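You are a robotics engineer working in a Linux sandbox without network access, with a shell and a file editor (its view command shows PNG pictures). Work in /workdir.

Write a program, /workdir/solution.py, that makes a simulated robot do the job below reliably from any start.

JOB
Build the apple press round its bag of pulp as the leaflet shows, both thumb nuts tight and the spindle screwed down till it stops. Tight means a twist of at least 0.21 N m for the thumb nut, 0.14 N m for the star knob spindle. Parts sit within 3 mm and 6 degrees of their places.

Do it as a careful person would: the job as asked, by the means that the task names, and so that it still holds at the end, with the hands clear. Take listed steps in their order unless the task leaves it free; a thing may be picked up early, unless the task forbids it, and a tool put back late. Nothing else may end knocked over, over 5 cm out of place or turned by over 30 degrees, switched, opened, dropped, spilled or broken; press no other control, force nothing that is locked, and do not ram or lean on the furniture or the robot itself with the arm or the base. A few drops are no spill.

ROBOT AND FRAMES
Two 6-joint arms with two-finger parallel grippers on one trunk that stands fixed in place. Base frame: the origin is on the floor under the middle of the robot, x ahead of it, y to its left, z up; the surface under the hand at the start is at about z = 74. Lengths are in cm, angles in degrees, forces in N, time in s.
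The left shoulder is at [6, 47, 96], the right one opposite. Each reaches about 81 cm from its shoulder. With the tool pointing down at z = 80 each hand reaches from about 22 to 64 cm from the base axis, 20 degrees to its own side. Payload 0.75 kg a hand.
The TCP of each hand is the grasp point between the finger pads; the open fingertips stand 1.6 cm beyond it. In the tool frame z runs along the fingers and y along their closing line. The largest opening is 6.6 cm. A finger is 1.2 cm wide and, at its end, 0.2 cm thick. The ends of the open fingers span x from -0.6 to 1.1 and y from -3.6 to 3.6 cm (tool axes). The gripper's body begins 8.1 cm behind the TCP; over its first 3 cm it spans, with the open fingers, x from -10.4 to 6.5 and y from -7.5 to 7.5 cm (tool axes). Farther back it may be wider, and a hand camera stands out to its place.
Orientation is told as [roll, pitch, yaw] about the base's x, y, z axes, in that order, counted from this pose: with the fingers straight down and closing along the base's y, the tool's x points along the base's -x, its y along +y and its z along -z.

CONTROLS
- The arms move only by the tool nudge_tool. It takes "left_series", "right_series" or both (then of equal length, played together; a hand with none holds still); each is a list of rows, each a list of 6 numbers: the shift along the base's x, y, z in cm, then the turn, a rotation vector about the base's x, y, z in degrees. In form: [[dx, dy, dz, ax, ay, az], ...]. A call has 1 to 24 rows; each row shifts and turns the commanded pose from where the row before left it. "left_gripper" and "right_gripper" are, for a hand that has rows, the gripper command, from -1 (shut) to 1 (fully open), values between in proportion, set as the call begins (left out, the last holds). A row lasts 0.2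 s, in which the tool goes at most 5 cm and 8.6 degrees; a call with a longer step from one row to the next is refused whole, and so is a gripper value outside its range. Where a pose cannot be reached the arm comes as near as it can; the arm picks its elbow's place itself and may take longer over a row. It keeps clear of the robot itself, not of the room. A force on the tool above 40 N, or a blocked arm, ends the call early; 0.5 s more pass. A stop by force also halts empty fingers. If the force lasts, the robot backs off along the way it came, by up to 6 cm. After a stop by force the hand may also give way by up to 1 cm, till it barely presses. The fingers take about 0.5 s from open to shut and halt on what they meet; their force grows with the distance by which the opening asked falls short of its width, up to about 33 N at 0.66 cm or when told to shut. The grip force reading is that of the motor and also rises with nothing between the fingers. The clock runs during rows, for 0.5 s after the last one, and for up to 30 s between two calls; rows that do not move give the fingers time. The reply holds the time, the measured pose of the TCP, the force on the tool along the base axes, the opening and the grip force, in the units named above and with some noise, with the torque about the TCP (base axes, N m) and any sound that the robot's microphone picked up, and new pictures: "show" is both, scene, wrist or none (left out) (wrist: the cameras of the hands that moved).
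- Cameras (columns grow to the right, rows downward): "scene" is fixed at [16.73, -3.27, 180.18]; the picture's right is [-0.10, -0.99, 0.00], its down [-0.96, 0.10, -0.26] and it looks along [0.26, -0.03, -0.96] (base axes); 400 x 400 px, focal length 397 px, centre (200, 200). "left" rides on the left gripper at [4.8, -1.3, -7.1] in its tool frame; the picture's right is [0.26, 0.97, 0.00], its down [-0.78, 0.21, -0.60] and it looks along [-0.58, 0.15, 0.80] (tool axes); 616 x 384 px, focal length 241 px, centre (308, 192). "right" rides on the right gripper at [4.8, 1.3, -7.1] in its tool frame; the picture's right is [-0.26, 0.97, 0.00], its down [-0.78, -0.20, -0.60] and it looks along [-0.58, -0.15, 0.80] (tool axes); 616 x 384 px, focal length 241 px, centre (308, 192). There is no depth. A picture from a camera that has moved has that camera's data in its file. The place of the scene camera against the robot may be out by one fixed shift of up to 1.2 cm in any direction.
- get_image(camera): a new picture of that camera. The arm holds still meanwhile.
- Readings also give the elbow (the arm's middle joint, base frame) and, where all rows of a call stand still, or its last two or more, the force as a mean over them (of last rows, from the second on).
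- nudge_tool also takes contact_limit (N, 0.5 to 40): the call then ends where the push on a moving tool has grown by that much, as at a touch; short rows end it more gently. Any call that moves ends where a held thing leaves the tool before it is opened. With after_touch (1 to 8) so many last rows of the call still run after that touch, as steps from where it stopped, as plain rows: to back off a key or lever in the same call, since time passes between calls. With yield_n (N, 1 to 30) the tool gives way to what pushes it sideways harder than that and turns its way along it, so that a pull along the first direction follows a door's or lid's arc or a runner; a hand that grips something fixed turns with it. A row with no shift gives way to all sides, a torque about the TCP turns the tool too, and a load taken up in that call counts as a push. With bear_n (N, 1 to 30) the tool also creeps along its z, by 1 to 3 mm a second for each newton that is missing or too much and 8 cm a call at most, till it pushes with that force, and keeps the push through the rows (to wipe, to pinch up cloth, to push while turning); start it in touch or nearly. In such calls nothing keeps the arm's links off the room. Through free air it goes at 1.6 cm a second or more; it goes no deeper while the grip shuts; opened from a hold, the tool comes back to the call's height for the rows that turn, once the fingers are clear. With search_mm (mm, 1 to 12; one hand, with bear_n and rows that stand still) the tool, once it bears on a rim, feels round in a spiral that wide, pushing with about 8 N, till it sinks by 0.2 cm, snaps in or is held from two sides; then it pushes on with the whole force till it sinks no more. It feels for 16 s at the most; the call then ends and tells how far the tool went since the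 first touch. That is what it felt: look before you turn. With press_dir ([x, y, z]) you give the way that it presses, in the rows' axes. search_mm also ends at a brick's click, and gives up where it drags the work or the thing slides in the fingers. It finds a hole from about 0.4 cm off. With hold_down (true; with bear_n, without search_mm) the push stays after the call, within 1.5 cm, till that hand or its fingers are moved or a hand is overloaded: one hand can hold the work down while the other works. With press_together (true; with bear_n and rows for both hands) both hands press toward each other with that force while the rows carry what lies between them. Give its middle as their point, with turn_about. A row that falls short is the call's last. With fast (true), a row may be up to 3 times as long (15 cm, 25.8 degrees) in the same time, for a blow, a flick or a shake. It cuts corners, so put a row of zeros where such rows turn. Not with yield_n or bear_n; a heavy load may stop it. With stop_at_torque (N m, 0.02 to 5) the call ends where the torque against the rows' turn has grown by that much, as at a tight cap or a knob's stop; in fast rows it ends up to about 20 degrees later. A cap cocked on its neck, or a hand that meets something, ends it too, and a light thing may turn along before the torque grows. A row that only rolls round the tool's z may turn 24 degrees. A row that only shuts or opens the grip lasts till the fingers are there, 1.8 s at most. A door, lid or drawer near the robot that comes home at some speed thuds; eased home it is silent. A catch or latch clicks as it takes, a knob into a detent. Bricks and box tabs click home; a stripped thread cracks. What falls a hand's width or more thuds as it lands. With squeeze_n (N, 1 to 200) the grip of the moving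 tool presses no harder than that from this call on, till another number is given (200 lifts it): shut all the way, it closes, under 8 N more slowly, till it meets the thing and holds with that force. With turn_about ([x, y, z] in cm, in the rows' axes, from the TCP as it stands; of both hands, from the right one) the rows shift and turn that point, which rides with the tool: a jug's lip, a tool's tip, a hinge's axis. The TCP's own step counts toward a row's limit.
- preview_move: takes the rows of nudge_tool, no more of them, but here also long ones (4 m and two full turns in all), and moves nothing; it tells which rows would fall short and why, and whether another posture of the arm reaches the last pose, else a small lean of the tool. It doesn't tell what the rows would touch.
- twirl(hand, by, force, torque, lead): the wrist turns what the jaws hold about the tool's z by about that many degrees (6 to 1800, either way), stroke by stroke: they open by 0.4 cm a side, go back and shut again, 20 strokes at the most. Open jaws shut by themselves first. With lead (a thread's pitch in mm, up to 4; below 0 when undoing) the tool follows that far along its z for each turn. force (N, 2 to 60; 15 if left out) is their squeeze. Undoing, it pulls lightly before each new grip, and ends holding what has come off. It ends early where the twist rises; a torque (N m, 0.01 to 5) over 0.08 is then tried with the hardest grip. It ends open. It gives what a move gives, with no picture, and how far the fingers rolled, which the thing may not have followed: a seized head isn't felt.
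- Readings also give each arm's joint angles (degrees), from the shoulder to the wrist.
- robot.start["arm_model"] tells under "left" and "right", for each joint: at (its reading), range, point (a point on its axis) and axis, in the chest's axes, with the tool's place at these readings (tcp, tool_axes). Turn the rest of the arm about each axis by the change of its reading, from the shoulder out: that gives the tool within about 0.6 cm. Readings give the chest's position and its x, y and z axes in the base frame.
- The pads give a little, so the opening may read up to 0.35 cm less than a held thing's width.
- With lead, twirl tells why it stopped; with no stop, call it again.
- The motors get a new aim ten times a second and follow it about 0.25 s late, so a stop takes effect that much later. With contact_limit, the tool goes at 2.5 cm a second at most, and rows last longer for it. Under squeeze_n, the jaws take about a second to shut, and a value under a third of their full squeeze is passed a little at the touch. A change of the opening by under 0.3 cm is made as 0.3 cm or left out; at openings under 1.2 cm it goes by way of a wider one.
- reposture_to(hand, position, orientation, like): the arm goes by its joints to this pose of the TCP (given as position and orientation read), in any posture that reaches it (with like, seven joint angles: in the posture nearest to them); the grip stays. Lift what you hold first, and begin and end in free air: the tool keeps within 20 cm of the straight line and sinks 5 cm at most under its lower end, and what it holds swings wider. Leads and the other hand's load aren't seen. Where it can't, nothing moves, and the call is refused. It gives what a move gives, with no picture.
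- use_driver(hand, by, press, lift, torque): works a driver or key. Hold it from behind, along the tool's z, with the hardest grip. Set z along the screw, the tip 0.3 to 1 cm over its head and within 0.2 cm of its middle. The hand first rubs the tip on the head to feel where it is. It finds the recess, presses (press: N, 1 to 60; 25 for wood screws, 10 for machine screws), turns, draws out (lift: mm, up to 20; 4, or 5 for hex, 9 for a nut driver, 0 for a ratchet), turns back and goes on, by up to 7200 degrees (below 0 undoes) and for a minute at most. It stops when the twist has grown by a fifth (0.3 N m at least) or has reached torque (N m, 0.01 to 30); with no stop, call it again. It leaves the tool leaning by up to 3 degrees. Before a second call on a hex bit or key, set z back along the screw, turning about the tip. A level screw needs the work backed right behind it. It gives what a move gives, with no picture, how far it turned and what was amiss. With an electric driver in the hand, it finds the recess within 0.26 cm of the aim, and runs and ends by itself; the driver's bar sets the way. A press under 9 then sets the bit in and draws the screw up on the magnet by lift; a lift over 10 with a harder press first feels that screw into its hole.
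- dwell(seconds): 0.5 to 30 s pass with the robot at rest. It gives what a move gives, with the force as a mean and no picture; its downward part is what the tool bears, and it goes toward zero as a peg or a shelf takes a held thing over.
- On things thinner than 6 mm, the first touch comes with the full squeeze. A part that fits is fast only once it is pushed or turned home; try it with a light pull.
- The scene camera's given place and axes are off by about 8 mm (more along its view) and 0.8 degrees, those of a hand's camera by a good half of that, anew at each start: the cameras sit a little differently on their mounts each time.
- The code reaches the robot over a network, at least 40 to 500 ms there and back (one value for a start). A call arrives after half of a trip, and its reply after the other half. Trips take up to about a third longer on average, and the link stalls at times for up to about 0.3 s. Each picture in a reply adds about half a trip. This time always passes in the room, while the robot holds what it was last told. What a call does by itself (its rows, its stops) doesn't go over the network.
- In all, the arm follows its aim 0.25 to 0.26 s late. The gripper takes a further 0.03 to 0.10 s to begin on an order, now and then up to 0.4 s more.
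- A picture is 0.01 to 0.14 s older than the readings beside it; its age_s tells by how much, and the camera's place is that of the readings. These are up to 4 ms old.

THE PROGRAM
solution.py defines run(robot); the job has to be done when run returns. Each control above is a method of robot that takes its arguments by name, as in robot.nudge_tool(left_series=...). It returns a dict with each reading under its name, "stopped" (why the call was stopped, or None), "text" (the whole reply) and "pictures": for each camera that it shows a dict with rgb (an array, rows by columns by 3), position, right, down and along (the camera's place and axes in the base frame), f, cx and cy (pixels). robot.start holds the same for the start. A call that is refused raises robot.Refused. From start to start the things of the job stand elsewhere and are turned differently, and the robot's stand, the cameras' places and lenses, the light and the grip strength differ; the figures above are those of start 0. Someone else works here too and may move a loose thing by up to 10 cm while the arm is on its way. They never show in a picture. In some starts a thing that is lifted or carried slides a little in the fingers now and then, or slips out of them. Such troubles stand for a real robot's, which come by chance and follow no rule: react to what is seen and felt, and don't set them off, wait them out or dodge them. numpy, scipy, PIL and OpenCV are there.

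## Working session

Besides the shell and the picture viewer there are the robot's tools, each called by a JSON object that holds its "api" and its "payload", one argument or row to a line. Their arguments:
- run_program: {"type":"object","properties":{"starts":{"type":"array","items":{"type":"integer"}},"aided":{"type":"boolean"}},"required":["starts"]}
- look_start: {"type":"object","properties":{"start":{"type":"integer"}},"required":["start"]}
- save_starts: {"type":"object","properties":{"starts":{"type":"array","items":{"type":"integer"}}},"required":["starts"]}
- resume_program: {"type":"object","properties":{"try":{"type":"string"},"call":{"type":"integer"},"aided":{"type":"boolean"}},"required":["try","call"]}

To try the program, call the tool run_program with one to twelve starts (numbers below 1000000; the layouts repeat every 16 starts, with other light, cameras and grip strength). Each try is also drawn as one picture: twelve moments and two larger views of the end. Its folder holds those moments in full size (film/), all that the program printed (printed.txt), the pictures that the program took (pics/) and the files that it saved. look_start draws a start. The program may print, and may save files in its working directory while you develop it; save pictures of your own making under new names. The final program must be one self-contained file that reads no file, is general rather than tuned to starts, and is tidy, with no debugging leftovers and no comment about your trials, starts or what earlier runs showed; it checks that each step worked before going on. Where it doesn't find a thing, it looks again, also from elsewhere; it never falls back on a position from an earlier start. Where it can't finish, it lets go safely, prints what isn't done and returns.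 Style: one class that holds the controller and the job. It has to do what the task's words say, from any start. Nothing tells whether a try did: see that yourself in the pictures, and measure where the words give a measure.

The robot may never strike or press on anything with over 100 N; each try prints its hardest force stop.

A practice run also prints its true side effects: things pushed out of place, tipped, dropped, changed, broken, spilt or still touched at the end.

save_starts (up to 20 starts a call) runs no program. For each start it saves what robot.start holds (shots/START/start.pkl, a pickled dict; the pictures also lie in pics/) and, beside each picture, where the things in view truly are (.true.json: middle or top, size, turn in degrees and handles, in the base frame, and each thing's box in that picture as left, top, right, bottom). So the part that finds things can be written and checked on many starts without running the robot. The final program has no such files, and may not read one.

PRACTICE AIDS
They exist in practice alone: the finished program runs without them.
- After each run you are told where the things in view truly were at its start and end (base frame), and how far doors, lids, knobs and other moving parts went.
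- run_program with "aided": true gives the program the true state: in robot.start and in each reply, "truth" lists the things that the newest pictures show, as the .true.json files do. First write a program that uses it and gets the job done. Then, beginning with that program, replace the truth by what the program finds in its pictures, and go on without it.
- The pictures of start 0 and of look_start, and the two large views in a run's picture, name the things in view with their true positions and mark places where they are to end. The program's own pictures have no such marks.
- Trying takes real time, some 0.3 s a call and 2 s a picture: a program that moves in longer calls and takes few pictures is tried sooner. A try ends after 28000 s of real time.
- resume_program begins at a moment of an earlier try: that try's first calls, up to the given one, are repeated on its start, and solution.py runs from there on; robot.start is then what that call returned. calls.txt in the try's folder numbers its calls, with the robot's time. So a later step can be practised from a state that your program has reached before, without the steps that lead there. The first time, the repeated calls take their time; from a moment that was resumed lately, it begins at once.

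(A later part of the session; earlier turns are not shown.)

```bash
cd /workdir; cat src/f_find.py src/d_kit.py
```

```text
    # -- finding the parts

    def lay_out(self, view, things):
        """Adds to a view the colours just over the table, of the ground there and of the light."""
        eye = view.pose[:3, 3]
        hits = CELLS + (CELLS - eye) * (PROBE / (eye[Z] - CELLS[:, Z:]))
        view.seen = (norm(CELLS - eye, axis=1) < 48) & (hits[:, X] > TABLE[0])
        view.seen[view.seen] = in_sight(view, hits[view.seen], things)
        view.colour = tint_at(view, CELLS.reshape(*CELL_GRID, 3)).reshape(-1, 3)
        view.ground = WOOD * ~on_board(hits)[:, None]
        light = view.colour - view.ground
        usual = np.median(light[view.seen], 0) if view.seen.any() else 0
        levels = ((light - usual) * 100 * view.seen[:, None] + 128).clip(0, 255).astype(np.uint8)
        levels = cv2.medianBlur(levels.reshape(*CELL_GRID, 3), 45).reshape(-1, 3)
        view.light = usual - 1.28 + levels / 100

    def seeds(self, kind, views, others):
        """The free places on the table whose colour is most like that of this sort of part."""
        looks = sum(view.seen for view in views)
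        votes = sum(view.seen * likeness(kind, view.colour - view.light, view.ground)
                    for view in views)
        radius = norm(grid(span(12, CELL), span(12, CELL)), axis=1).reshape(61, 61)
        patch = ((radius >= kind.radii[0]) & (radius <= kind.radii[1])).astype(float)

        def over_patch(values):
            return cv2.filter2D((values / (looks + 0.3)).reshape(CELL_GRID), -1,
                                patch / patch.sum(), borderType=cv2.BORDER_CONSTANT).ravel()

        free = distance(others, CELLS, 1) > 0.7
        score = free * over_patch(votes) / (0.3 + 0.7 * over_patch(looks))
        least = max(0.4 * score.max(), 0.1 * min(1, 3 / kind.radii[1]))
        while score.max() > least:
            best = score.argmax()
            score[norm(CELLS - CELLS[best], axis=1) < 2.4] = 0
            yield CELLS[best] - (0, 0, PROBE)

    def guesses(self, part, views, others):
        """Sets of poses and shifts to try: askew where the part was, at rest on likely spots."""
        kind = part.kind
        reach = 1.2 + 0.2 * kind.radii[1]
        spots = list(islice(self.seeds(kind, views, others[2:]), 20 if kind.radii[1] < 3 else 8))
        if part.pose is not None:
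            core = shift(*(part.pose @ kind.core)[:3, 3])
            tilts = grid(span(24, 6), span(24, 6))
            yield (core @ spin(X, tilts[:, 0]) @ spin(Y, tilts[:, 1]) @ inv(core) @ part.pose,
                   grid(span(1.2, 0.2), span(1.2, 0.2), np.arange(-0.4, 2, 0.2)))
            spots.insert(0, core[:3, 3])
        for spot in spots:
            levels = np.unique(on_board(spot + grid(*[(-2, 0, 2)] * 2, [0])) * BOARD_TOP)
            yield shift(*spot[:2]) @ kind.rests, grid(*[span(reach, reach / 9)] * 2, levels)

    def best_fit(self, kind, poses, shifts, views, others):
        """The best fit of a sort of part that starts from any of these poses and shifts.

        Its worth grows with the edges and the colour that agree, and falls if it would float in
        the air or stick in something.
        """
        core = (poses @ kind.core)[:, :3, 3].mean(0)
        core[Z] = moved(poses[len(poses) // 2], kind.skin)[:, Z].min() + shifts[:, Z].mean() + PROBE
        points = core + grid(*[(-1, 1)] * 2, (0, 1, 2))
        uses = [in_sight(view, points, others).mean() / norm(view.pose[:3, 3] - core)
                for view in views]
        views = [views[k] for k in np.argsort(uses)[:-6:-1] if uses[k] > 0]
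        fits, cell = [], norm(CELLS - core, axis=1).argmin()
        for start in search(kind.shape, poses, shifts, views, others, 1, 3 + len(poses) // 12, 60):
            fit = align(placed(kind.shape, start), start @ kind.core, views, others,
                        [0.3] * 3 + [6] * 3)
            fit.pose, fit.views = fit.change @ start, views
            body = moved(fit.pose, kind.body)
            tints = [tint_at(view, body[None])[0, in_sight(view, body, others)] - view.light[cell]
                     for view in views]
            colour = likeness(kind, np.vstack([np.zeros(3), *tints]), WOOD * ~on_board(core)).mean()
            fit.colour = colour  #dbg
            gap = distance(others, moved(fit.pose, kind.skin), 1.5).min()
            unrest = max(gap - 0.3, -gap - 0.8, 0)
            fit.worth = 0.79 * fit.share / kind.usual + 0.3 * (colour - unrest)
            fits.append(fit)
        return max(fits, key=lambda fit: fit.worth)

    def grounded(self, kind, fit):
        """The fitted pose, drawn toward the cameras till the part doesn't stick in the table."""
        sunk = max(-distance(self.fixed[:2], moved(fit.pose, kind.skin), 1).min(), 0)
        ray = unit(sum(unit((view.pose - fit.pose)[:3, 3]) for view in fit.views))
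        return shift(*ray * sunk / max(ray[Z], 0.3)) @ fit.pose

    def identify(self, part, views):
        """Seeks a part in these views, and notes its pose and whether that is beyond doubt."""
        kind, others, best = part.kind, self.things(part), None
        for view in views:
            self.lay_out(view, others[2:])
        for poses, shifts in self.guesses(part, views, others):
            fit = self.best_fit(kind, poses, shifts, views, others)
            if fit.count > 35 and (best is None or fit.worth > best.worth):
                best = fit
            if best is not None and best.worth > 0.92 and best.count > 80:
                break
        part.sure = False
        if best is not None and best.worth > 0.78:
            well_seen = len(best.views) > 1 and best.count > 80
            part.pose = self.grounded(kind, best)
            part.sure = well_seen and best.worth > 0.92 - 0.015 * part.looks
        if best: log("identify", kind.name, best.worth > 0.78, part.sure, "w %.2f s %.2f c %.2f" % (best.worth, best.share, best.colour), best.count, len(best.views), (best.pose @ kind.middle)[:3, 3], best.pose[:3, 2])  #dbg
        if best: show(self, best.views[:2], part, best.pose)  #dbg

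    def viewpoints(self, spots, need):
        """Postures of the empty hands that look at some of these spots, chosen by their need."""
        for hand, arm in self.arms.items():
            for target in self.chance.choice(spots, 4, p=need ** 2 / (need ** 2).sum()):
                tools = self.sight_poses(hand, target, span(80, 20), range(-30, 60, 12), (19, 27))
                for tool, joints in zip(tools, self.joints_for(hand, tools)):
                    if arm.held is None and slack(joints) > 4 and tool[Z, 3] > 11:
                        eye = (tool @ arm.mount)[:3, 3]
                        seen = angle_between(spots - eye, tool[:3, :3] @ SIGHT) < 32
                        yield Rec(hand=hand, joints=joints, eye=eye, seen=seen)

    def next_view(self, part, spots, need, earlier):
        """A picture from a new place, which shows as many as may be of the spots that need it."""
        things, obstacles = self.things(part), self.things()
        eyes = np.array([view.pose[:3, 3] for view in earlier] + [(0, 0, 1e3)])

        def gain(eye, seen):
            novelty = 1 - np.exp(-(norm(eyes - eye, axis=1).min() / 13) ** 2)
            return novelty * seen * np.minimum(1, (20 / norm(spots - eye, axis=1)) ** 2)

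        def best_first(offers):
            return sorted(offers, key=lambda offer: -gain(offer.eye, offer.seen) @ need)

        def roomy(offer):
            return self.clearance(offer.hand, offer.joints, obstacles, cap=3.5)[0] > 3

        offers = list(islice(filter(roomy, best_first(self.viewpoints(spots, need))), 50))
        for offer in offers:
            offer.seen[offer.seen] = ~hidden(things, offer.eye, spots[offer.seen])
        for offer in best_first(offers):
            if self.make_way(offer.hand, offer.joints):
                self.travel(offer.hand, offer.joints)
                view = self.look(offer.hand)[0]
                need *= 1 - 0.7 * gain(offer.eye, in_sight(view, spots, things))
                return view
        raise RuntimeError("there is no place left to look from")

    def seek(self, part):
        """Looks for a part from new places: round where it was last seen, then all over."""
        spots, views = CELLS.reshape(*CELL_GRID, 3)[::4, ::4].reshape(-1, 3), []
        need, known = np.full(len(spots), 0.004), None
        for looks in range(1, 9):
            if part.pose is not known:
                known = part.pose
                away = norm(spots[:, :2] - (known @ part.kind.middle)[:2, 3], axis=1)
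                need += np.exp(-(away / 3) ** 2) + 0.15 * np.exp(-(away / 11) ** 2)
            for _ in range(2):
                views.append(self.next_view(part, spots, need, views))
            part.looks = looks
            self.identify(part, views)
            if part.sure:
                return
        raise LookupError(f"the {part.kind.name} is nowhere to be seen")

    def find_leaflet(self, views):
        """Adds the leaflet's easel to the things to keep clear of; if unsure, with ample room."""
        edges, others = [wires(zip(LEAFLET, LEAFLET[1:] + LEAFLET[:1]), 1.0)], self.things()
        points = grid([20, 33], [-18, 18], [3, 22])
        views = sorted(views, key=lambda view: -in_sight(view, points, others).sum())[:8]
        starts = search(edges, shift(21) @ spin(Z, span(30, 1.5)),
                        grid(span(6, 0.3), span(18, 0.4), [0]), views, others, 2, 3, 60)
        fits = [align(placed(edges, start), start, views, others, [1, 1, 0.1, 0.3, 0.3, 2],
                      (5, 4, 3, 2, 1, 1)) for start in starts]
        fit, start = max(zip(fits, starts), key=lambda pair: pair[0].share)
        log("leaflet", six_of(fit.change @ start), round(fit.share, 2))  #dbg
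        pose, half = (fit.change @ start, 21.3) if fit.share > 0.5 else (shift(BOARD[1] + 1.5), 36)
        easel = slab(0, (-0.5, 19, -half, half), 27, (14, 16, -half, half), step=0)
        self.fixed += placed([easel], pose)

    def take_stock(self, views):
        """Finds the leaflet and the parts in the pictures of the whole table."""
        self.find_leaflet(views)
        for stave in self.parts:
            near = sorted(views, key=lambda view: norm((view.pose - stave.pose)[:3, 3]))[:8]
            fit = self.match(stave, near, stave.pose, [0.1, 0.1, 0.02, 1, 1, 1])
            stave.sure = fit.share > 0.7 * STAVE.usual
            log("stave", round(fit.share, 2), fit.count)  #dbg
        for kind in BEAM, PLATE, BAG, HOOP, SPINDLE, SLEEVE, SLEEVE, NUT, NUT:
            self.parts.append(new_part(kind))
            self.identify(self.parts[-1], views)

# ---------------------------------------------------------------- the kit

TABLE_HEIGHT = 74.0
TABLE = (-22.0, 60.0, -80.0, 75.0)
BOARD, BOARD_TOP = (-18.0, 14.0, -39.0, 39.0), 0.85
WOOD = np.array([0.09, 0.32, 0.31])  # the table's tint against the board's
POST_Y, POST_SHOULDER, ROD_TOP = 9.8, 11.68, 18.5
SOCKETS = [spin(Z, 90 + 36 * k) @ shift(5.3) for k in range(10)]
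SOCKET_RIM, SOCKET_FLOOR = 4.7, 3.5
SOCKET_ORDER = (7, 8, 6, 9, 5, 0, 4, 1, 3, 2)  # from the far side to the near one
HOLDERS = [shift(x, y) for x in (8.5, 0, -8.5) for y in (34, 28.2, 22.4, 16.6) if x >= 0 or y > 25]
HOLDER_RIM = 2.27
CUP = shift(1.52, -34.55)  # the spindle's holder on the board
CLEARINGS = [(-14, 5), (-14, -5), (-13, 14), (-11, -15), (-4, 19), (-10, -23), (2, -19),
             (-13.5, 26), (-10, -32)]  # spots on the board to change a hold at, where free
LEAFLET = [(0, -21, 0.3), (0, 21, 0.3), (14.2, 21, 26.4), (14.2, -21, 26.4)]
ANY_TURN = spin(Z, np.arange(0, 360, 10.0))
HALF_TURNS = ANY_TURN[::18]
STANDING, UPSIDE_DOWN = (0, [0], 0), (180, [0], 0)


def holds(width, yaws, tilts, heights, depth, price=0.0, frame=EYE):
    """Ways to hold a part: the fingertips reach `depth` beyond a point this high in `frame`."""
    yaw, tilt, height = grid(yaws, tilts, heights).T
    poses = frame @ shift(z=height) @ pointing(yaw, tilt) @ shift(-TIP[X], 0, depth - TIP[Z])
    return [Rec(pose=pose, width=width, price=price + min(abs(lean) / 45, 2) ** 2)
            for pose, lean in zip(poses, tilt)]


def new_kind(name, shape, turns, ways, lies, spot, tint, usual, sides=(), weight=0.1):
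    """A sort of part.

    `turns` leave it looking the same. `lies` are the tilts, headings and heights that it may rest
    at. `spot` is the height and the radii of the patch that shows its `tint`: its colour against
    the board's, and the spread of that. `usual` is the share of its edges that pictures show.
    `sides` are the headings at which it may be laid on its side. `weight` is about how far it
    pulls the hand down.
    """
    points, (level, inner, outer) = skin(shape, 0.45), spot

    def resting(tilt, headings, height):
        pose = spin(Y, tilt) @ shift(z=-level)
        return spin(Z, list(headings)) @ shift(z=height - moved(pose, points)[:, Z].min()) @ pose

    body = points[abs(points[:, Z] - level) < outer + 0.6]
    body = body[norm(body[:, :2], axis=1) >= inner]
    return Rec(name=name, shape=shape, skin=points, turns=turns, holds=ways, weight=weight,
               rests=np.vstack([resting(*lie) for lie in lies]), sides=resting(90, sides, 0),
               middle=shift(z=points[:, Z].max() / 2), core=shift(z=level), radii=(inner, outer),
               body=body[::len(body) // 200 + 1] * (0.9, 0.9, 1), tint=np.array(tint), usual=usual)


def either_way_up(turns, length):
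    return np.vstack([turns, shift(z=length) @ spin(X, 180) @ turns])


STAVE = new_kind(
    "stave", [box(0.98, 2.37, 0, 8.5, step=0.3)], either_way_up(HALF_TURNS, 8.5),
    ways=holds(0.98, [90], span(60, 6), [7.5], 0.7)
    + holds(2.37, [0], span(78, 6), [7.5], 0.6, 0.3)
    + holds(2.37, [0], span(60, 6), [7.95], 0.4, 0.8)
    + holds(2.56, [-22.5, 22.5], span(54, 6), [7.5], 0.5, 1.5)
    + holds(2.56, [-22.5, 22.5], span(54, 6), [7.95], 0.4, 2.0)
    + holds(2.37, [0], (-110, -90, -70, -50, 50, 70, 90, 110), [4.25, 6.0], 0.3, 2.0)
    + holds(0.98, [90], (-110, -90, -75, 75, 90, 110), [6.5], 0.6, 2.0),
    lies=[(0, range(0, 180, 15), 0), (90, range(0, 180, 6), 0)], sides=(0, 90),
    spot=(4.25, 0, 2.5), tint=[(0.4, 0.3, 0.28), (0.35, 0.06, 0.08)], usual=0.8)
HOOP = new_kind(
    "hoop", [drum(6.43, 1.4, 1.8, bore=4.66, ends=[1]), rim(6.48, 0),
             drum(6.48, 0, 1.7, bore=6.1, step=0)], ANY_TURN,
    ways=holds(1.82, [0], span(36, 6), [1.2], 0.6, frame=shift(y=5.57))
    + holds(1.82, [0], span(36, 6), [1.2], 0.6, frame=shift(y=-5.57)),
    lies=[STANDING], weight=0.4,
    spot=(0.9, 4.8, 6.4), tint=[(0.3, 0.03, 0.0), (0.6, 0.05, 0.05)], usual=0.7)
BAG = new_kind(
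    "bag", lathe([(3.7, 0), (4.2, 0.7), (4.2, 4.9), (3.3, 5.6), (1.0, 6.0)])
    + [drum(0.95, 6.0, 8.05, top=1.285, ends=[1])], ANY_TURN,
    ways=holds(2.35, [0], span(96, 6), [7.2], 0.6),
    lies=[STANDING, (11, range(0, 360, 90), 0), (90, range(0, 360, 20), 0)],
    sides=(0, 90, 180, 270), weight=0.8,
    spot=(3.0, 0, 3.8), tint=[(0.25, 0.15, 0.3), (0.35, 0.05, 0.08)], usual=0.66)
PLATE = new_kind(
    "plate", [drum(4.28, 0, 1.48), drum(1.99, 1.48, 3.87, ends=[1])], ANY_TURN,
    ways=holds(4.0, [0], span(42, 6), [3.1], 0.7),
    lies=[STANDING], weight=0.35,
    spot=(1.0, 2.5, 4.0), tint=[(0.4, 0.26, 0.28), (0.3, 0.05, 0.07)], usual=0.73)
SLEEVE = new_kind(
    "sleeve", [drum(0.87, 0, 3.59, bore=0.42, step=0.25)], either_way_up(ANY_TURN, 3.59),
    ways=holds(1.76, [0], span(108, 6), [2.3], 0.45)
    + holds(3.59, [0], span(24, 12), [0], 0.45, 2.0, frame=shift(z=1.8) @ spin(X, 90)),
    lies=[STANDING, (90, range(0, 180, 12), 0)], sides=(0, 90),
    spot=(1.8, 0, 0.7), tint=[(-0.85, 0.05, 0.0), (0.35, 0.08, 0.08)], usual=0.8)
BEAM = new_kind(
    "beam", [box(3.18, 22.58, 0, 1.58), rim(0.43, 1.58, -POST_Y, 0.25), rim(0.62, 1.58, 0, 0.25),
             rim(0.43, 1.58, POST_Y, 0.25)], HALF_TURNS,
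    ways=holds(3.2, [90], span(42, 6), [0.9], 0.55),
    lies=[(0, range(0, 180, 3), 0), (0, span(30, 3), 1.25)], weight=1.5,
    spot=(0.8, 0, 11), tint=[(-0.05, 0.76, 0.05), (0.4, 0.2, 0.1)], usual=0.82)
NUT = new_kind(
    "nut", [drum(1.455, 0.62, 1.7, bore=0.37, step=0.25),
            drum(0.79, 0, 0.62, ends=[0], step=0.25)], ANY_TURN,
    ways=holds(2.9, [0], span(180, 6), [1.15], 0.5),
    lies=[STANDING, UPSIDE_DOWN] + [(tilt, range(0, 360, 20), 0) for tilt in (25, 50, 70, 90)],
    sides=(0, 90, 180, 270),
    spot=(1.1, 0, 1.1), tint=[(-0.25, 0.27, 0.9), (0.6, 0.15, 0.3)], usual=0.78)
SPINDLE = new_kind(
    "spindle", [drum(0.45, 0, 5.02, ends=[0], step=0.25), drum(1.06, 5.02, 5.92, ends=[0]),
                drum(2.2, 5.92, 7.38)], ANY_TURN,
    ways=holds(4.9, [0], span(108, 6), [6.65], 0.6)
    + holds(0.9, [0], (-150, -135, -120, -105, -90, 90, 105, 120, 135, 150), [3.6], 0.5),
    lies=[STANDING, UPSIDE_DOWN] + [(tilt, range(0, 360, 8), 0) for tilt in (90, 75)],
    sides=(0, 90, 180, 270), weight=0.3,
    spot=(6.5, 0, 1.4), tint=[(-0.55, 0.05, 0.0), (0.4, 0.09, 0.09)], usual=0.62)
ORDER = [STAVE] * 10 + [HOOP, BAG, PLATE, SLEEVE, SLEEVE, BEAM, NUT, NUT, SPINDLE]
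STAVE_TOP = shift(z=8.5)

# The height of the part's foot when it is down, the angle between its flats, and the squeeze (N)
# and the twist (N m) that it is tightened with.
NUT_THREAD = Rec(seat=16.87, pitch=0.125, flats=45, squeeze=200, twist=0.3)
SPINDLE_THREAD = Rec(seat=13.2, pitch=0.4, flats=60, squeeze=15, twist=0.22)


def on_board(points):
    return ((points[..., :2] > BOARD[::2]) & (points[..., :2] < BOARD[1::2])).all(-1)


def new_part(kind, pose=None):
    """A part; `sure` tells that the cameras have put its pose beyond doubt."""
    return Rec(kind=kind, pose=pose, sure=False, looks=0)


def place(pose, entry=0.0, drops=(0.0,), within=0.45, loose=False, thread=None):
    """Where a part rests, how high above that it meets its seat, and from where it may be let go.

    A `loose` seat doesn't centre the part.
    """
    return Rec(pose=pose, entry=entry, rise=entry + 1.0, drops=np.array(drops), within=within,
               loose=loose, thread=thread)


def socket_place(k):
    return place(SOCKETS[k] @ shift(z=SOCKET_FLOOR), SOCKET_RIM - SOCKET_FLOOR, (0, 0.4, 0.7), 0.22)


def holder_place(holder):
    return place(holder @ shift(z=BOARD_TOP), HOLDER_RIM - BOARD_TOP)


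def sits(part, where, picky=False):
    """Whether a part is in this place; if `picky`, also near the middle of a loose seat."""
    turn = six_of(inv(where.pose @ part.kind.turns) @ part.pose)[:, 3:] * (1, 1, 0.4)
    miss = ((part.pose - where.pose) @ part.kind.middle)[:3, 3]
    if where.thread:
        miss[Z] -= np.clip(miss[Z], where.thread.seat - where.pose[Z, 3], 0)
    if picky and where.loose and norm(miss[:2]) > 0.15:
        return False
    return norm(miss) < where.within and norm(turn, axis=1).min() < 5.5


def fixtures():
    """The table, the parts board with its holders, the base of the press and two zones to shun."""
    x0, x1, y0, y1 = BOARD
    corners = [(x0, y0, BOARD_TOP), (x1, y0, BOARD_TOP), (x1, y1, BOARD_TOP), (x0, y1, BOARD_TOP)]
    shape = [slab(-4, TABLE, 0, step=0), slab(-1, BOARD, BOARD_TOP, step=0),
             wires(zip(corners, corners[1:] + corners[:1]), 1.5),
             box(14.4, 23.5, 0, 2.0, step=0), box(4, 2.2, 3.0, 4.4, x=-8, step=0),
             drum(7.47, 1.5, 3.3, step=0), drum(7.47, 3.3, 4.37, bore=7.15, step=0),
             rim(7.47, 4.37, step=0.7)]
    for side in (-1, 1):
        shape.append(wires([((-5.2, 11.77 * side, 2.0), (5.2, 11.77 * side, 2.0)),
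                            ((7.2 * side, -9.7, 2.0), (7.2 * side, 9.7, 2.0))], 0.8))
        post = [drum(1.3, 2.0, 4.0, top=0.9, step=0), drum(0.885, 4.0, POST_SHOULDER, ends=[1]),
                drum(0.378, POST_SHOULDER, ROD_TOP - 0.1, ends=[])]
        shape += placed(post, shift(y=POST_Y * side))
    for socket in SOCKETS:
        shape += placed([box(1.6, 3.0, 3.0, SOCKET_RIM, step=0)], socket)
    for holder in HOLDERS:
        shape += placed([box(1.72, 3.17, BOARD_TOP, HOLDER_RIM, step=0.8)], holder)
    shape += placed([drum(1.6, BOARD_TOP, 3.85, bore=0.7, ends=[1])], CUP)
    shape += [box(0.56, 0.56, BOARD_TOP, 2.1, -8.8, y, step=0) for y in (16.7, 22.5)]
    shape += [box(5.6, 1.4, BOARD_TOP, 2.1, 10.5, y, step=0) for y in (-19.5, -32.5)]
    far_corners = [box(26, 28, 0, 10, 32, 57, step=0), box(24, 28, 0, 7, 34, -59, step=0)]
    return shape + far_corners
```

```bash
cd /workdir; cat src/g_fine.py src/i_screw.py src/j_job.py
```

```text
    # -- fine moves

    def correction(self, hand, tool, point):
        """The miss at a point of the tool, the joint changes that end it, and their shares."""
        now = self.arms[hand].joints
        joints = now + np.vstack([np.zeros(6), np.eye(6)])
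        misses = step_between(self.tool(hand, joints) @ shift(*point), tool @ shift(*point))
        rates = (misses[0] - misses[1:]) * MISS_WEIGHTS
        home = np.nan_to_num(self.joints_for(hand, tool) - now) * RELUCTANCE ** 2 / 3
        change = solve(rates @ rates.T + np.diag(RELUCTANCE ** 2),
                       rates @ (misses[0] * MISS_WEIGHTS) + home)
        return misses[0], change, norm(rates, axis=1) * abs(change)

    def steer(self, hand, tool, point=TIP, within=0.08, tries=4):
        """Brings a point of the tool to where this pose puts it, in small steps."""
        arm = self.arms[hand]
        for _ in range(tries):
            miss, change, shares = self.correction(hand, tool, point)
            rec("steer", hand, _, miss)  #dbg
            if norm(miss * MISS_WEIGHTS) < within:
                return
            goal, active = arm.joints + change, shares >= min(0.3 * within, shares.max())
            push = active * FRICTION * np.sign(change)
            self.send(hand, [self.command_for(hand, goal) + arm.trim + push])
            arm.trim = arm.trim + 0.4 * active * (goal - arm.joints).clip(-0.5, 0.5)

    def glide(self, hand, end, step=0.7, start=None, point=TIP):
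        """Moves the tool straight to a pose. Returns by how much a point of it falls short."""
        start = self.tool(hand) if start is None else start
        way = step_between(start, end)
        count = int(max(norm(way[:3]) / step, norm(way[3:]) / (6 * step))) + 1
        poses = stepped(start, way * np.linspace(0, 1, count + 1)[:, None])
        self.follow(hand, self.joints_for(hand, poses))
        return ((end - self.tool(hand)) @ shift(*point))[:3, 3]

    # -- choosing a hold

    def reach_cost(self, hand, tools, rises):
        """How awkward these tool poses are, also when drawn back and when lifted."""
        joints = self.joints_for(hand, np.array(
            [tools, tools @ shift(z=-BACK_OFF), shift(z=rises) @ tools]))
        room = slack(joints).min(0)
        low = moved(tools, HAND_CORNERS)[..., Z].min(-1)
        roll = abs(joints[0][..., [3, 5]]).sum(-1)
        stretch = (60 - joints[[0, 2]][..., 2].min(0)).clip(0, None)
        cost = 8 / (2 + room.clip(0, None)) + np.nan_to_num((roll / 200) ** 2 + stretch ** 2 / 200)
        return np.where((room > 1) & (low > 0.1), cost, np.inf)

    def room_cost(self, hand, tool, width, rise, obstacles, least):
        """How close the hand comes to other things at this pose, on the way there and above it."""
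        poses = [tool @ shift(z=-back) for back in (0, BACK_OFF / 3, BACK_OFF)]
        poses += [shift(z=up) @ tool for up in np.arange(rise, 0, -1.5)]
        gap = self.clearance(hand, self.joints_for(hand, np.array(poses)), obstacles,
                             min(width, OPEN), cap=0.8).min()
        return np.inf if gap < least else 4 * max(0.8 - gap, 0) ** 2 + 15 * max(0.1 - gap, 0)

    def cheapest_hold(self, hand, ways, ends, obstacles, limit):
        """The cost, the hold and the choice at each end of a hand's best move under the limit.

        The room round the hand is slow to work out, so only the front runners are checked for it.
        """
        prices = np.array([hold.price for hold in ways])
        for end in ends:
            end.costs = self.reach_cost(hand, end.tools, end.rises) + end.drops
            end.checked = np.zeros(end.costs.shape, bool)
        for impatience in np.arange(0, 3, 0.003):
            costs = [end.costs + impatience * ~end.checked for end in ends]
            totals = prices + sum(cost.min(1) for cost in costs)
            k = totals.argmin()
            if totals[k] >= limit:
                break
            choice = [cost[k].argmin() for cost in costs]
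            fresh = [(end, j) for end, j in zip(ends, choice) if not end.checked[k, j]]
            if not fresh:
                return totals[k], ways[k], choice
            end, j = fresh[-1]
            end.checked[k, j] = True
            end.costs[k, j] += self.room_cost(hand, end.tools[k, j], ways[k].width + end.spare,
                                              end.rises[j], obstacles, end.least)
        return None

    def plan(self, part, source, target, cramped=False):
        """The best way for one hand to take a part from one place to another, or None.

        Without a source, the part is in a hand already and keeps its hold. In a `cramped` place
        the fingers open less and may brush what stands beside the part.
        """
        kind, obstacles, best = part.kind, self.things(part), None
        hands, ways, spare = list(SIDE), kind.holds, LET_GO if cramped else SPARE
        if source is None:
            hands = [self.hand_with(part)]
            arm = self.arms[hands[0]]
            ways = [Rec(pose=inv(arm.grip), width=arm.gauge + 0.1, price=0)]
        grips = np.array([hold.pose for hold in ways])[:, None]

        def end_at(where, heights, opening, least):
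            drops = np.repeat(heights, len(kind.turns))
            poses = where.pose @ np.tile(kind.turns, (len(heights), 1, 1))
            return Rec(poses=poses, tools=shift(z=drops) @ poses @ grips, drops=drops,
                       rises=where.rise - drops, spare=opening, least=least)

        ends = [end_at(source, [0], spare, -0.2 if cramped else 0.1)] if source else []
        ends.append(end_at(target, target.drops, LET_GO, -0.15))
        for hand in hands:
            found = self.cheapest_hold(hand, ways, ends, obstacles, best.cost if best else np.inf)
            if found:
                cost, hold, choice = found
                best = Rec(hand=hand, hold=hold, cost=cost, target=target, spare=spare,
                           start=ends[0].poses[choice[0]], goal=ends[-1].poses[choice[-1]],
                           drop=ends[-1].drops[choice[-1]])
        return best

    def source_of(self, part):
        """The place where a part is, with the lift that gets it clear; None if it is in a hand."""
        if self.hand_with(part):
            return None
        others, points = self.things(part), moved(part.pose, part.kind.skin)
        for entry in np.arange(0, 9.5, 0.3):
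            if distance(others, points + (0, 0, entry + 0.5), 1).min() > 0.35:
                break
        return place(part.pose, entry)

    def halts(self, part):
        """Free places where a part can be set down, standing or lying, to be taken anew."""
        kind, things = part.kind, self.things(part)
        clearings = [shift(x, y, BOARD_TOP) for x, y in CLEARINGS]
        standing = [place(pose) for pose in clearings]
        lying = [place(pose @ side) for pose in clearings for side in kind.sides]
        if kind is SPINDLE:
            standing = [place(CUP @ shift(z=BOARD_TOP), 2.95)]
        if kind is STAVE:
            standing = [*map(socket_place, SOCKET_ORDER[:-5:-1]), *map(holder_place, HOLDERS[::-1])]

        def free(one):
            others, room = (things[len(self.fixed):], 0.3) if one.entry else (things[2:], 1.5)
            elsewhere = self.hand_with(part) or not sits(part, one)
            return elsewhere and distance(others, moved(one.pose, kind.skin), 2).min() > room

        return [*islice(filter(free, standing), 5), *islice(filter(free, lying), 16)]

    def first_leg(self, part, target, cramped=False):
        """The plan to start with: straight to the target, or to a halt for a new hold."""
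        source, halts, last_halts = self.source_of(part), self.halts(part), []
        best = self.plan(part, source, target, cramped)
        for count, halt in enumerate(halts):
            if best and (best.cost < 2 * HALT_PRICE or count > 4):
                break
            last = self.plan(part, halt, target)
            first = last and self.plan(part, source, halt, cramped)
            if last:
                last_halts.append(halt)
            if first:
                first.cost += last.cost + HALT_PRICE
                best = best if best and best.cost <= first.cost else first
        if best:
            return best
        firsts = [self.plan(part, source, halt, cramped) for halt in halts]
        firsts = sorted(filter(None, firsts), key=lambda plan: plan.cost)
        for first in firsts:
            if any(self.plan(part, first.target, halt) for halt in last_halts[:4]):
                return first
        if firsts:
            return firsts[0]
        if cramped:
            part.sure = False
            raise RuntimeError(f"neither hand can take the {part.kind.name} to its place")
        return self.first_leg(part, target, cramped=True)

    # -- screwing

    def arc(self, part, target):
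        """The hand and the hold that give the longest clockwise stroke.

        The arc's `door` is an angle along it at which the hand can come and go.
        """
        turns, things, best = spin(Z, np.arange(270, -270, -6.0)), self.things(part), None
        axis = target.pose[:2, 3]
        ends = shift(*axis, np.array([[part.pose[Z, 3]], [target.thread.seat]]))
        slanted = [hold for hold in part.kind.holds
                   if hold.width > 2 and 15 < np.degrees(np.arcsin(hold.pose[X, Z])) < 62]
        for hand, hold in product(SIDE, slanted):
            tools, opening = ends @ turns @ hold.pose, min(hold.width + WIDE_SPARE, OPEN)
            joints = self.joints_for(hand, tools)
            good = ((slack(joints) > 3) & (joints[..., 2] > 42)).all(0)
            if good.any():
                good[good] = self.clearance(hand, joints[1, good], things, opening, cap=0.5) > 0.15
            good[1:] &= abs(np.diff(joints[0], axis=0)).max(1) < 25
            roomy, first = (slack(self.joints_for(hand, tools @ shift(z=-BACK_OFF))) > 0).all(0), 0
            for last in range(len(turns)):
                first = max(first, last - 21) if good[last] else last + 1
                length, doors = 6 * (last - first), 6 * np.flatnonzero(roomy[first:last + 1])
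                worth = length - 20 * hold.price
                if len(doors) and (best is None or worth > best.worth):
                    best = Rec(hand=hand, axis=axis, first=turns[first] @ hold.pose, length=length,
                               door=doors[len(doors) // 2], width=hold.width, opening=opening,
                               worth=worth)
        if best is None or best.length < 30:
            raise RuntimeError(f"neither hand can turn the {part.kind.name}")
        return best

    def on_arc(self, arc, part, angles):
        """Tool poses at these angles along the arc, at the part's present height."""
        return shift(*arc.axis, part.pose[Z, 3]) @ spin(Z, -np.asarray(angles)) @ arc.first

    def swing(self, arc, part, start, end, step=6.0, twist=None):
        """Turns the tool along the arc. Tells whether the twist limit ended that."""
        count = int(abs(end - start) / step + 0.99) or 2
        tools = self.on_arc(arc, part, np.linspace(start, end, count + 1))
        return self.follow(arc.hand, self.joints_for(arc.hand, tools), twist)

    def stroke(self, arc, part, thread, start, squeeze, gentle):
        """Grips a part and turns it on. Returns the angle reached and whether it got stiff."""
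        hand, arm, tool = arc.hand, self.arms[arc.hand], self.on_arc(arc, part, start)
        end, step, twist = (start + 36, 1.5, thread.twist) if gentle else (arc.length, 6.0, 0.15)
        self.sync(hand)
        self.steer(hand, tool, within=0.12)
        self.set_opening(hand, 0, squeeze_n=squeeze)
        gripped = arm.width > 0.75 * arc.width
        w0 = arm.width  #dbg
        stiff = gripped and self.swing(arc, part, start, min(end, arc.length), step, twist)
        turned = -six_of(self.tool(hand) @ inv(tool))[3 + Z]
        log("stroke", "%.0f+%.0f" % (start, turned), "w %.2f %.2f" % (w0, arm.width), (self.tool(hand) - self.on_arc(arc, part, start + turned))[:3, 3], gentle, stiff)  #dbg
        self.set_opening(hand, arc.opening, squeeze_n=FULL_SQUEEZE)
        if not gripped:
            raise RuntimeError(f"the fingers have missed the {part.kind.name}")
        sunk = min(thread.pitch * turned / 360, max(part.pose[Z, 3] - thread.seat, 0))
        part.pose = shift(z=-sunk) @ part.pose
        return start + turned, stiff

    def screw(self, part, target):
        """Screws a part down that stands on its thread, stroke by stroke, till it is tight.

        While it runs free, a light grip keeps the press from being shaken. Once it gets stiff, the
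        strokes are slow and begin on its flats, so that the grip itself adds no twist. It is tight
        when two of those in a row end at the full twist.
        """
        thread, arc, stops, seated = target.thread, self.arc(part, target), 0, 0
        hand, angle, door = arc.hand, arc.door, self.on_arc(arc, part, arc.door)
        log("ARC", hand, arc.length, arc.door, angle_between(arc.first[:3, 2], -EYE[2, :3]))  #dbg
        self.travel(OTHER[hand], REST)
        self.set_opening(hand, arc.opening)
        self.go_to(hand, door @ shift(z=-BACK_OFF))
        self.steer(hand, door @ shift(z=-2.5), within=0.12)
        self.glide(hand, door)
        for count in range(120):
            if count % 3 == 0:
                self.check_part(part, [hand], (0.03, 0.03, 0.2, 0.5, 0.5, 0.1), (0, 0, 0.6))
                log("Z", count, part.pose[:3, 3], part.sure)  #dbg
                if not sits(part, target):
                    raise RuntimeError(f"the {part.kind.name} isn't on its thread")
            on_flats = (angle - 3) % thread.flats
            start = on_flats if stops and on_flats < arc.length - 15 else 0
            self.swing(arc, part, angle, start)
            seated += part.pose[Z, 3] < thread.seat + 0.05
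            squeeze = thread.squeeze if stops or seated > 4 else LIGHT_SQUEEZE
            angle, stiff = self.stroke(arc, part, thread, start, squeeze, gentle=stops > 0)
            stops = stops + 1 if stiff else 0
            if stops > 2:
                break
        self.sync(hand)
        self.swing(arc, part, angle, arc.door)
        self.glide(hand, self.on_arc(arc, part, arc.door) @ shift(z=-BACK_OFF))
        if stops <= 2:
            raise LookupError(f"the {part.kind.name} doesn't get tight")
        self.watch(hand, part)
        self.check_part(part, [OTHER[hand], hand], (0.1, 0.1, 0.2, 0.5, 0.5, 0.1), (0, 0, 1.5))
        log("TIGHT", part.pose[:3, 3], part.sure)  #dbg
        truth(self, OTHER[hand], part)  #dbg
        if not part.sure:
            self.seek(part)
        if part.pose[Z, 3] > thread.seat + 0.4:
            raise RuntimeError(f"the {part.kind.name} isn't down")

    # -- setting staves upright

    def crooked_staves(self):
        """Looks the basket over from several sides. Returns the staves that are out of place."""
        staves = list(islice(self.steps(), len(SOCKETS)))
        tops = np.array([(target.pose @ STAVE_TOP)[:3, 3] + (0, 0, 0.2) for _, target in staves])
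        need, views = np.ones(len(tops)), []
        for _ in range(4):
            views.append(self.next_view(None, tops, need, views))
        for part, target in staves:
            part.pose = target.pose
        for part, target in staves:
            fit = self.match(part, views, target.pose, (0.1, 0.1, 0.1, 2, 3, 2),
                             spin(Y, span(10, 1)))
            part.sure = fit.share > 0.72 * STAVE.usual
            part.pose = fit.pose if part.sure else part.pose
            log("review", "%.2f" % fit.share, fit.count, ((fit.pose - target.pose) @ STAVE.middle)[:3, 3])  #dbg
        return [(part, target) for part, target in staves if not (part.sure and sits(part, target))]

    def touch_for(self, part):
        """The hand and the tool pose that best put a fingertip on top of a stave."""
        top, others, offers = (part.pose @ STAVE_TOP)[:3, 3], self.things(part), []
        tools = shift(*top) @ pointing(*grid(span(90, 10), range(15, 76, 6)).T) @ shift(*-NAIL)
        for hand in SIDE:
            costs = self.reach_cost(hand, tools, 2) + 2 * tools[:, Z, Z]
            offers += [(costs[k] + self.room_cost(hand, tools[k], 0, 2, others, 0.3), hand, k)
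                       for k in np.flatnonzero(np.isfinite(costs))]
        cost, hand, k = min(offers, default=(np.inf, None, 0))
        log("touch", cost, hand, tools[k][:3, 2])  #dbg
        if cost == np.inf:
            raise RuntimeError("neither hand reaches the leaning stave")
        return hand, tools[k]

    def set_upright(self, part, target):
        """Puts a fingertip on top of a leaning stave and draws the top over the foot."""
        hand, tool = self.touch_for(part)
        x, y, _ = ((target.pose - part.pose) @ STAVE_TOP)[:3, 3]
        way = shift([0, 0, x, x], [0, 0, y, y], [0.6, -0.25, -0.25, 2]) @ tool
        self.set_opening(hand, SPARE)
        self.go_to(hand, shift(z=2) @ tool)
        self.look(hand)
        self.set_opening(hand, 0)
        self.steer(hand, way[0], NAIL)
        for start, end in zip(way, way[1:]):
            self.glide(hand, end, 0.3, start)
            log("upright", (end - self.tool(hand))[:3, 3], self.arms[hand].force)  #dbg
        self.set_opening(hand, SPARE)

    def straighten_staves(self):
        """Makes sure that all staves stand upright in their sockets."""
        for _ in range(5):
            try:
                crooked = self.crooked_staves()
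                if not crooked:
                    return
                for part, target in crooked:
                    if part.sure and norm((part.pose - target.pose)[:3, 3]) < 0.3:
                        self.set_upright(part, target)
                    else:
                        self.install(part, target)
            except self.troubles as trouble:
                self.recover(trouble)
        raise LookupError("a stave won't stand upright")

    # -- the job

    def steps(self):
        """The parts with their places, in the leaflet's order."""
        def of(kind):
            return [part for part in self.parts if part.kind is kind]

        def posts(kind):
            parts = sorted(of(kind), key=lambda part: 0 if part.pose is None else -part.pose[Y, 3])
            return zip(parts, (POST_Y, -POST_Y))

        yield from zip(of(STAVE), map(socket_place, SOCKET_ORDER))
        yield of(HOOP)[0], place(shift(z=10.58), 1.42, within=0.26, loose=True)
        yield of(BAG)[0], place(shift(z=SOCKET_FLOOR), 8.9, within=0.26, loose=True)
        yield of(PLATE)[0], place(shift(z=9.25), 3.15, within=0.26, loose=True)
        for sleeve, y in posts(SLEEVE):
            yield sleeve, place(shift(0, y, POST_SHOULDER), ROD_TOP - POST_SHOULDER, (0, 1, 2))
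        yield of(BEAM)[0], place(shift(z=15.28), ROD_TOP - 15.28, within=0.3)
        for nut, y in posts(NUT):
            yield nut, place(shift(0, y, 17.63), ROD_TOP - 17.63, thread=NUT_THREAD)
        yield of(SPINDLE)[0], place(shift(z=14.8), 2.06, (0, 0.6), thread=SPINDLE_THREAD)

    def put_down(self, hand):
        """Sets a held part down in a free place, or else lowers it till it touches, and lets go."""
        arm, part = self.arms[hand], self.arms[hand].held
        for halt in self.halts(part):
            try:
                plan = self.plan(part, None, halt)
                if plan:
                    self.deliver(plan)
                    self.release(plan)
            except self.troubles as trouble:
                self.recover(trouble)
            if arm.held is None:
                return
        self.nudge(hand, [[0, 0, -1.5, 0, 0, 0]] * 20, contact_limit=12)
        part.pose, arm.held = self.pose_of(part), None
        self.set_opening(hand, min(arm.width + SPARE, OPEN))
        self.sync(hand)

    def park(self):
        """Gets both hands empty and clear of the work."""
        for hand, arm in self.arms.items():
            for _ in range(3):
                try:
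                    if arm.held is not None:
                        self.put_down(hand)
                    self.travel(hand, REST)
                    break
                except self.troubles as trouble:
                    self.recover(trouble)

    def build(self):
        """Does the job, or as much of it as can be done."""
        done = 0
        try:
            self.wake()
            self.find_press()
            self.take_stock(self.survey())
            checkpoint(self, "stock")  #dbg
            for part, target in self.steps():
                log("STEP", done, part.kind.name)  #dbg
                if part.kind is HOOP:
                    self.straighten_staves()
                self.install(part, target)
                checkpoint(self, "step%d" % done)  #dbg
                done += 1
            print("The press is built, the nuts are tight and the spindle is screwed down.")
        except (LookupError, *self.troubles) as trouble:
            log("GIVE UP", trouble)  #dbg
            print(f"Stopped: {trouble}. Not done: {', '.join(kind.name for kind in ORDER[done:])}.")
        self.park()


def run(robot):
    PressBuilder(robot).build()
```

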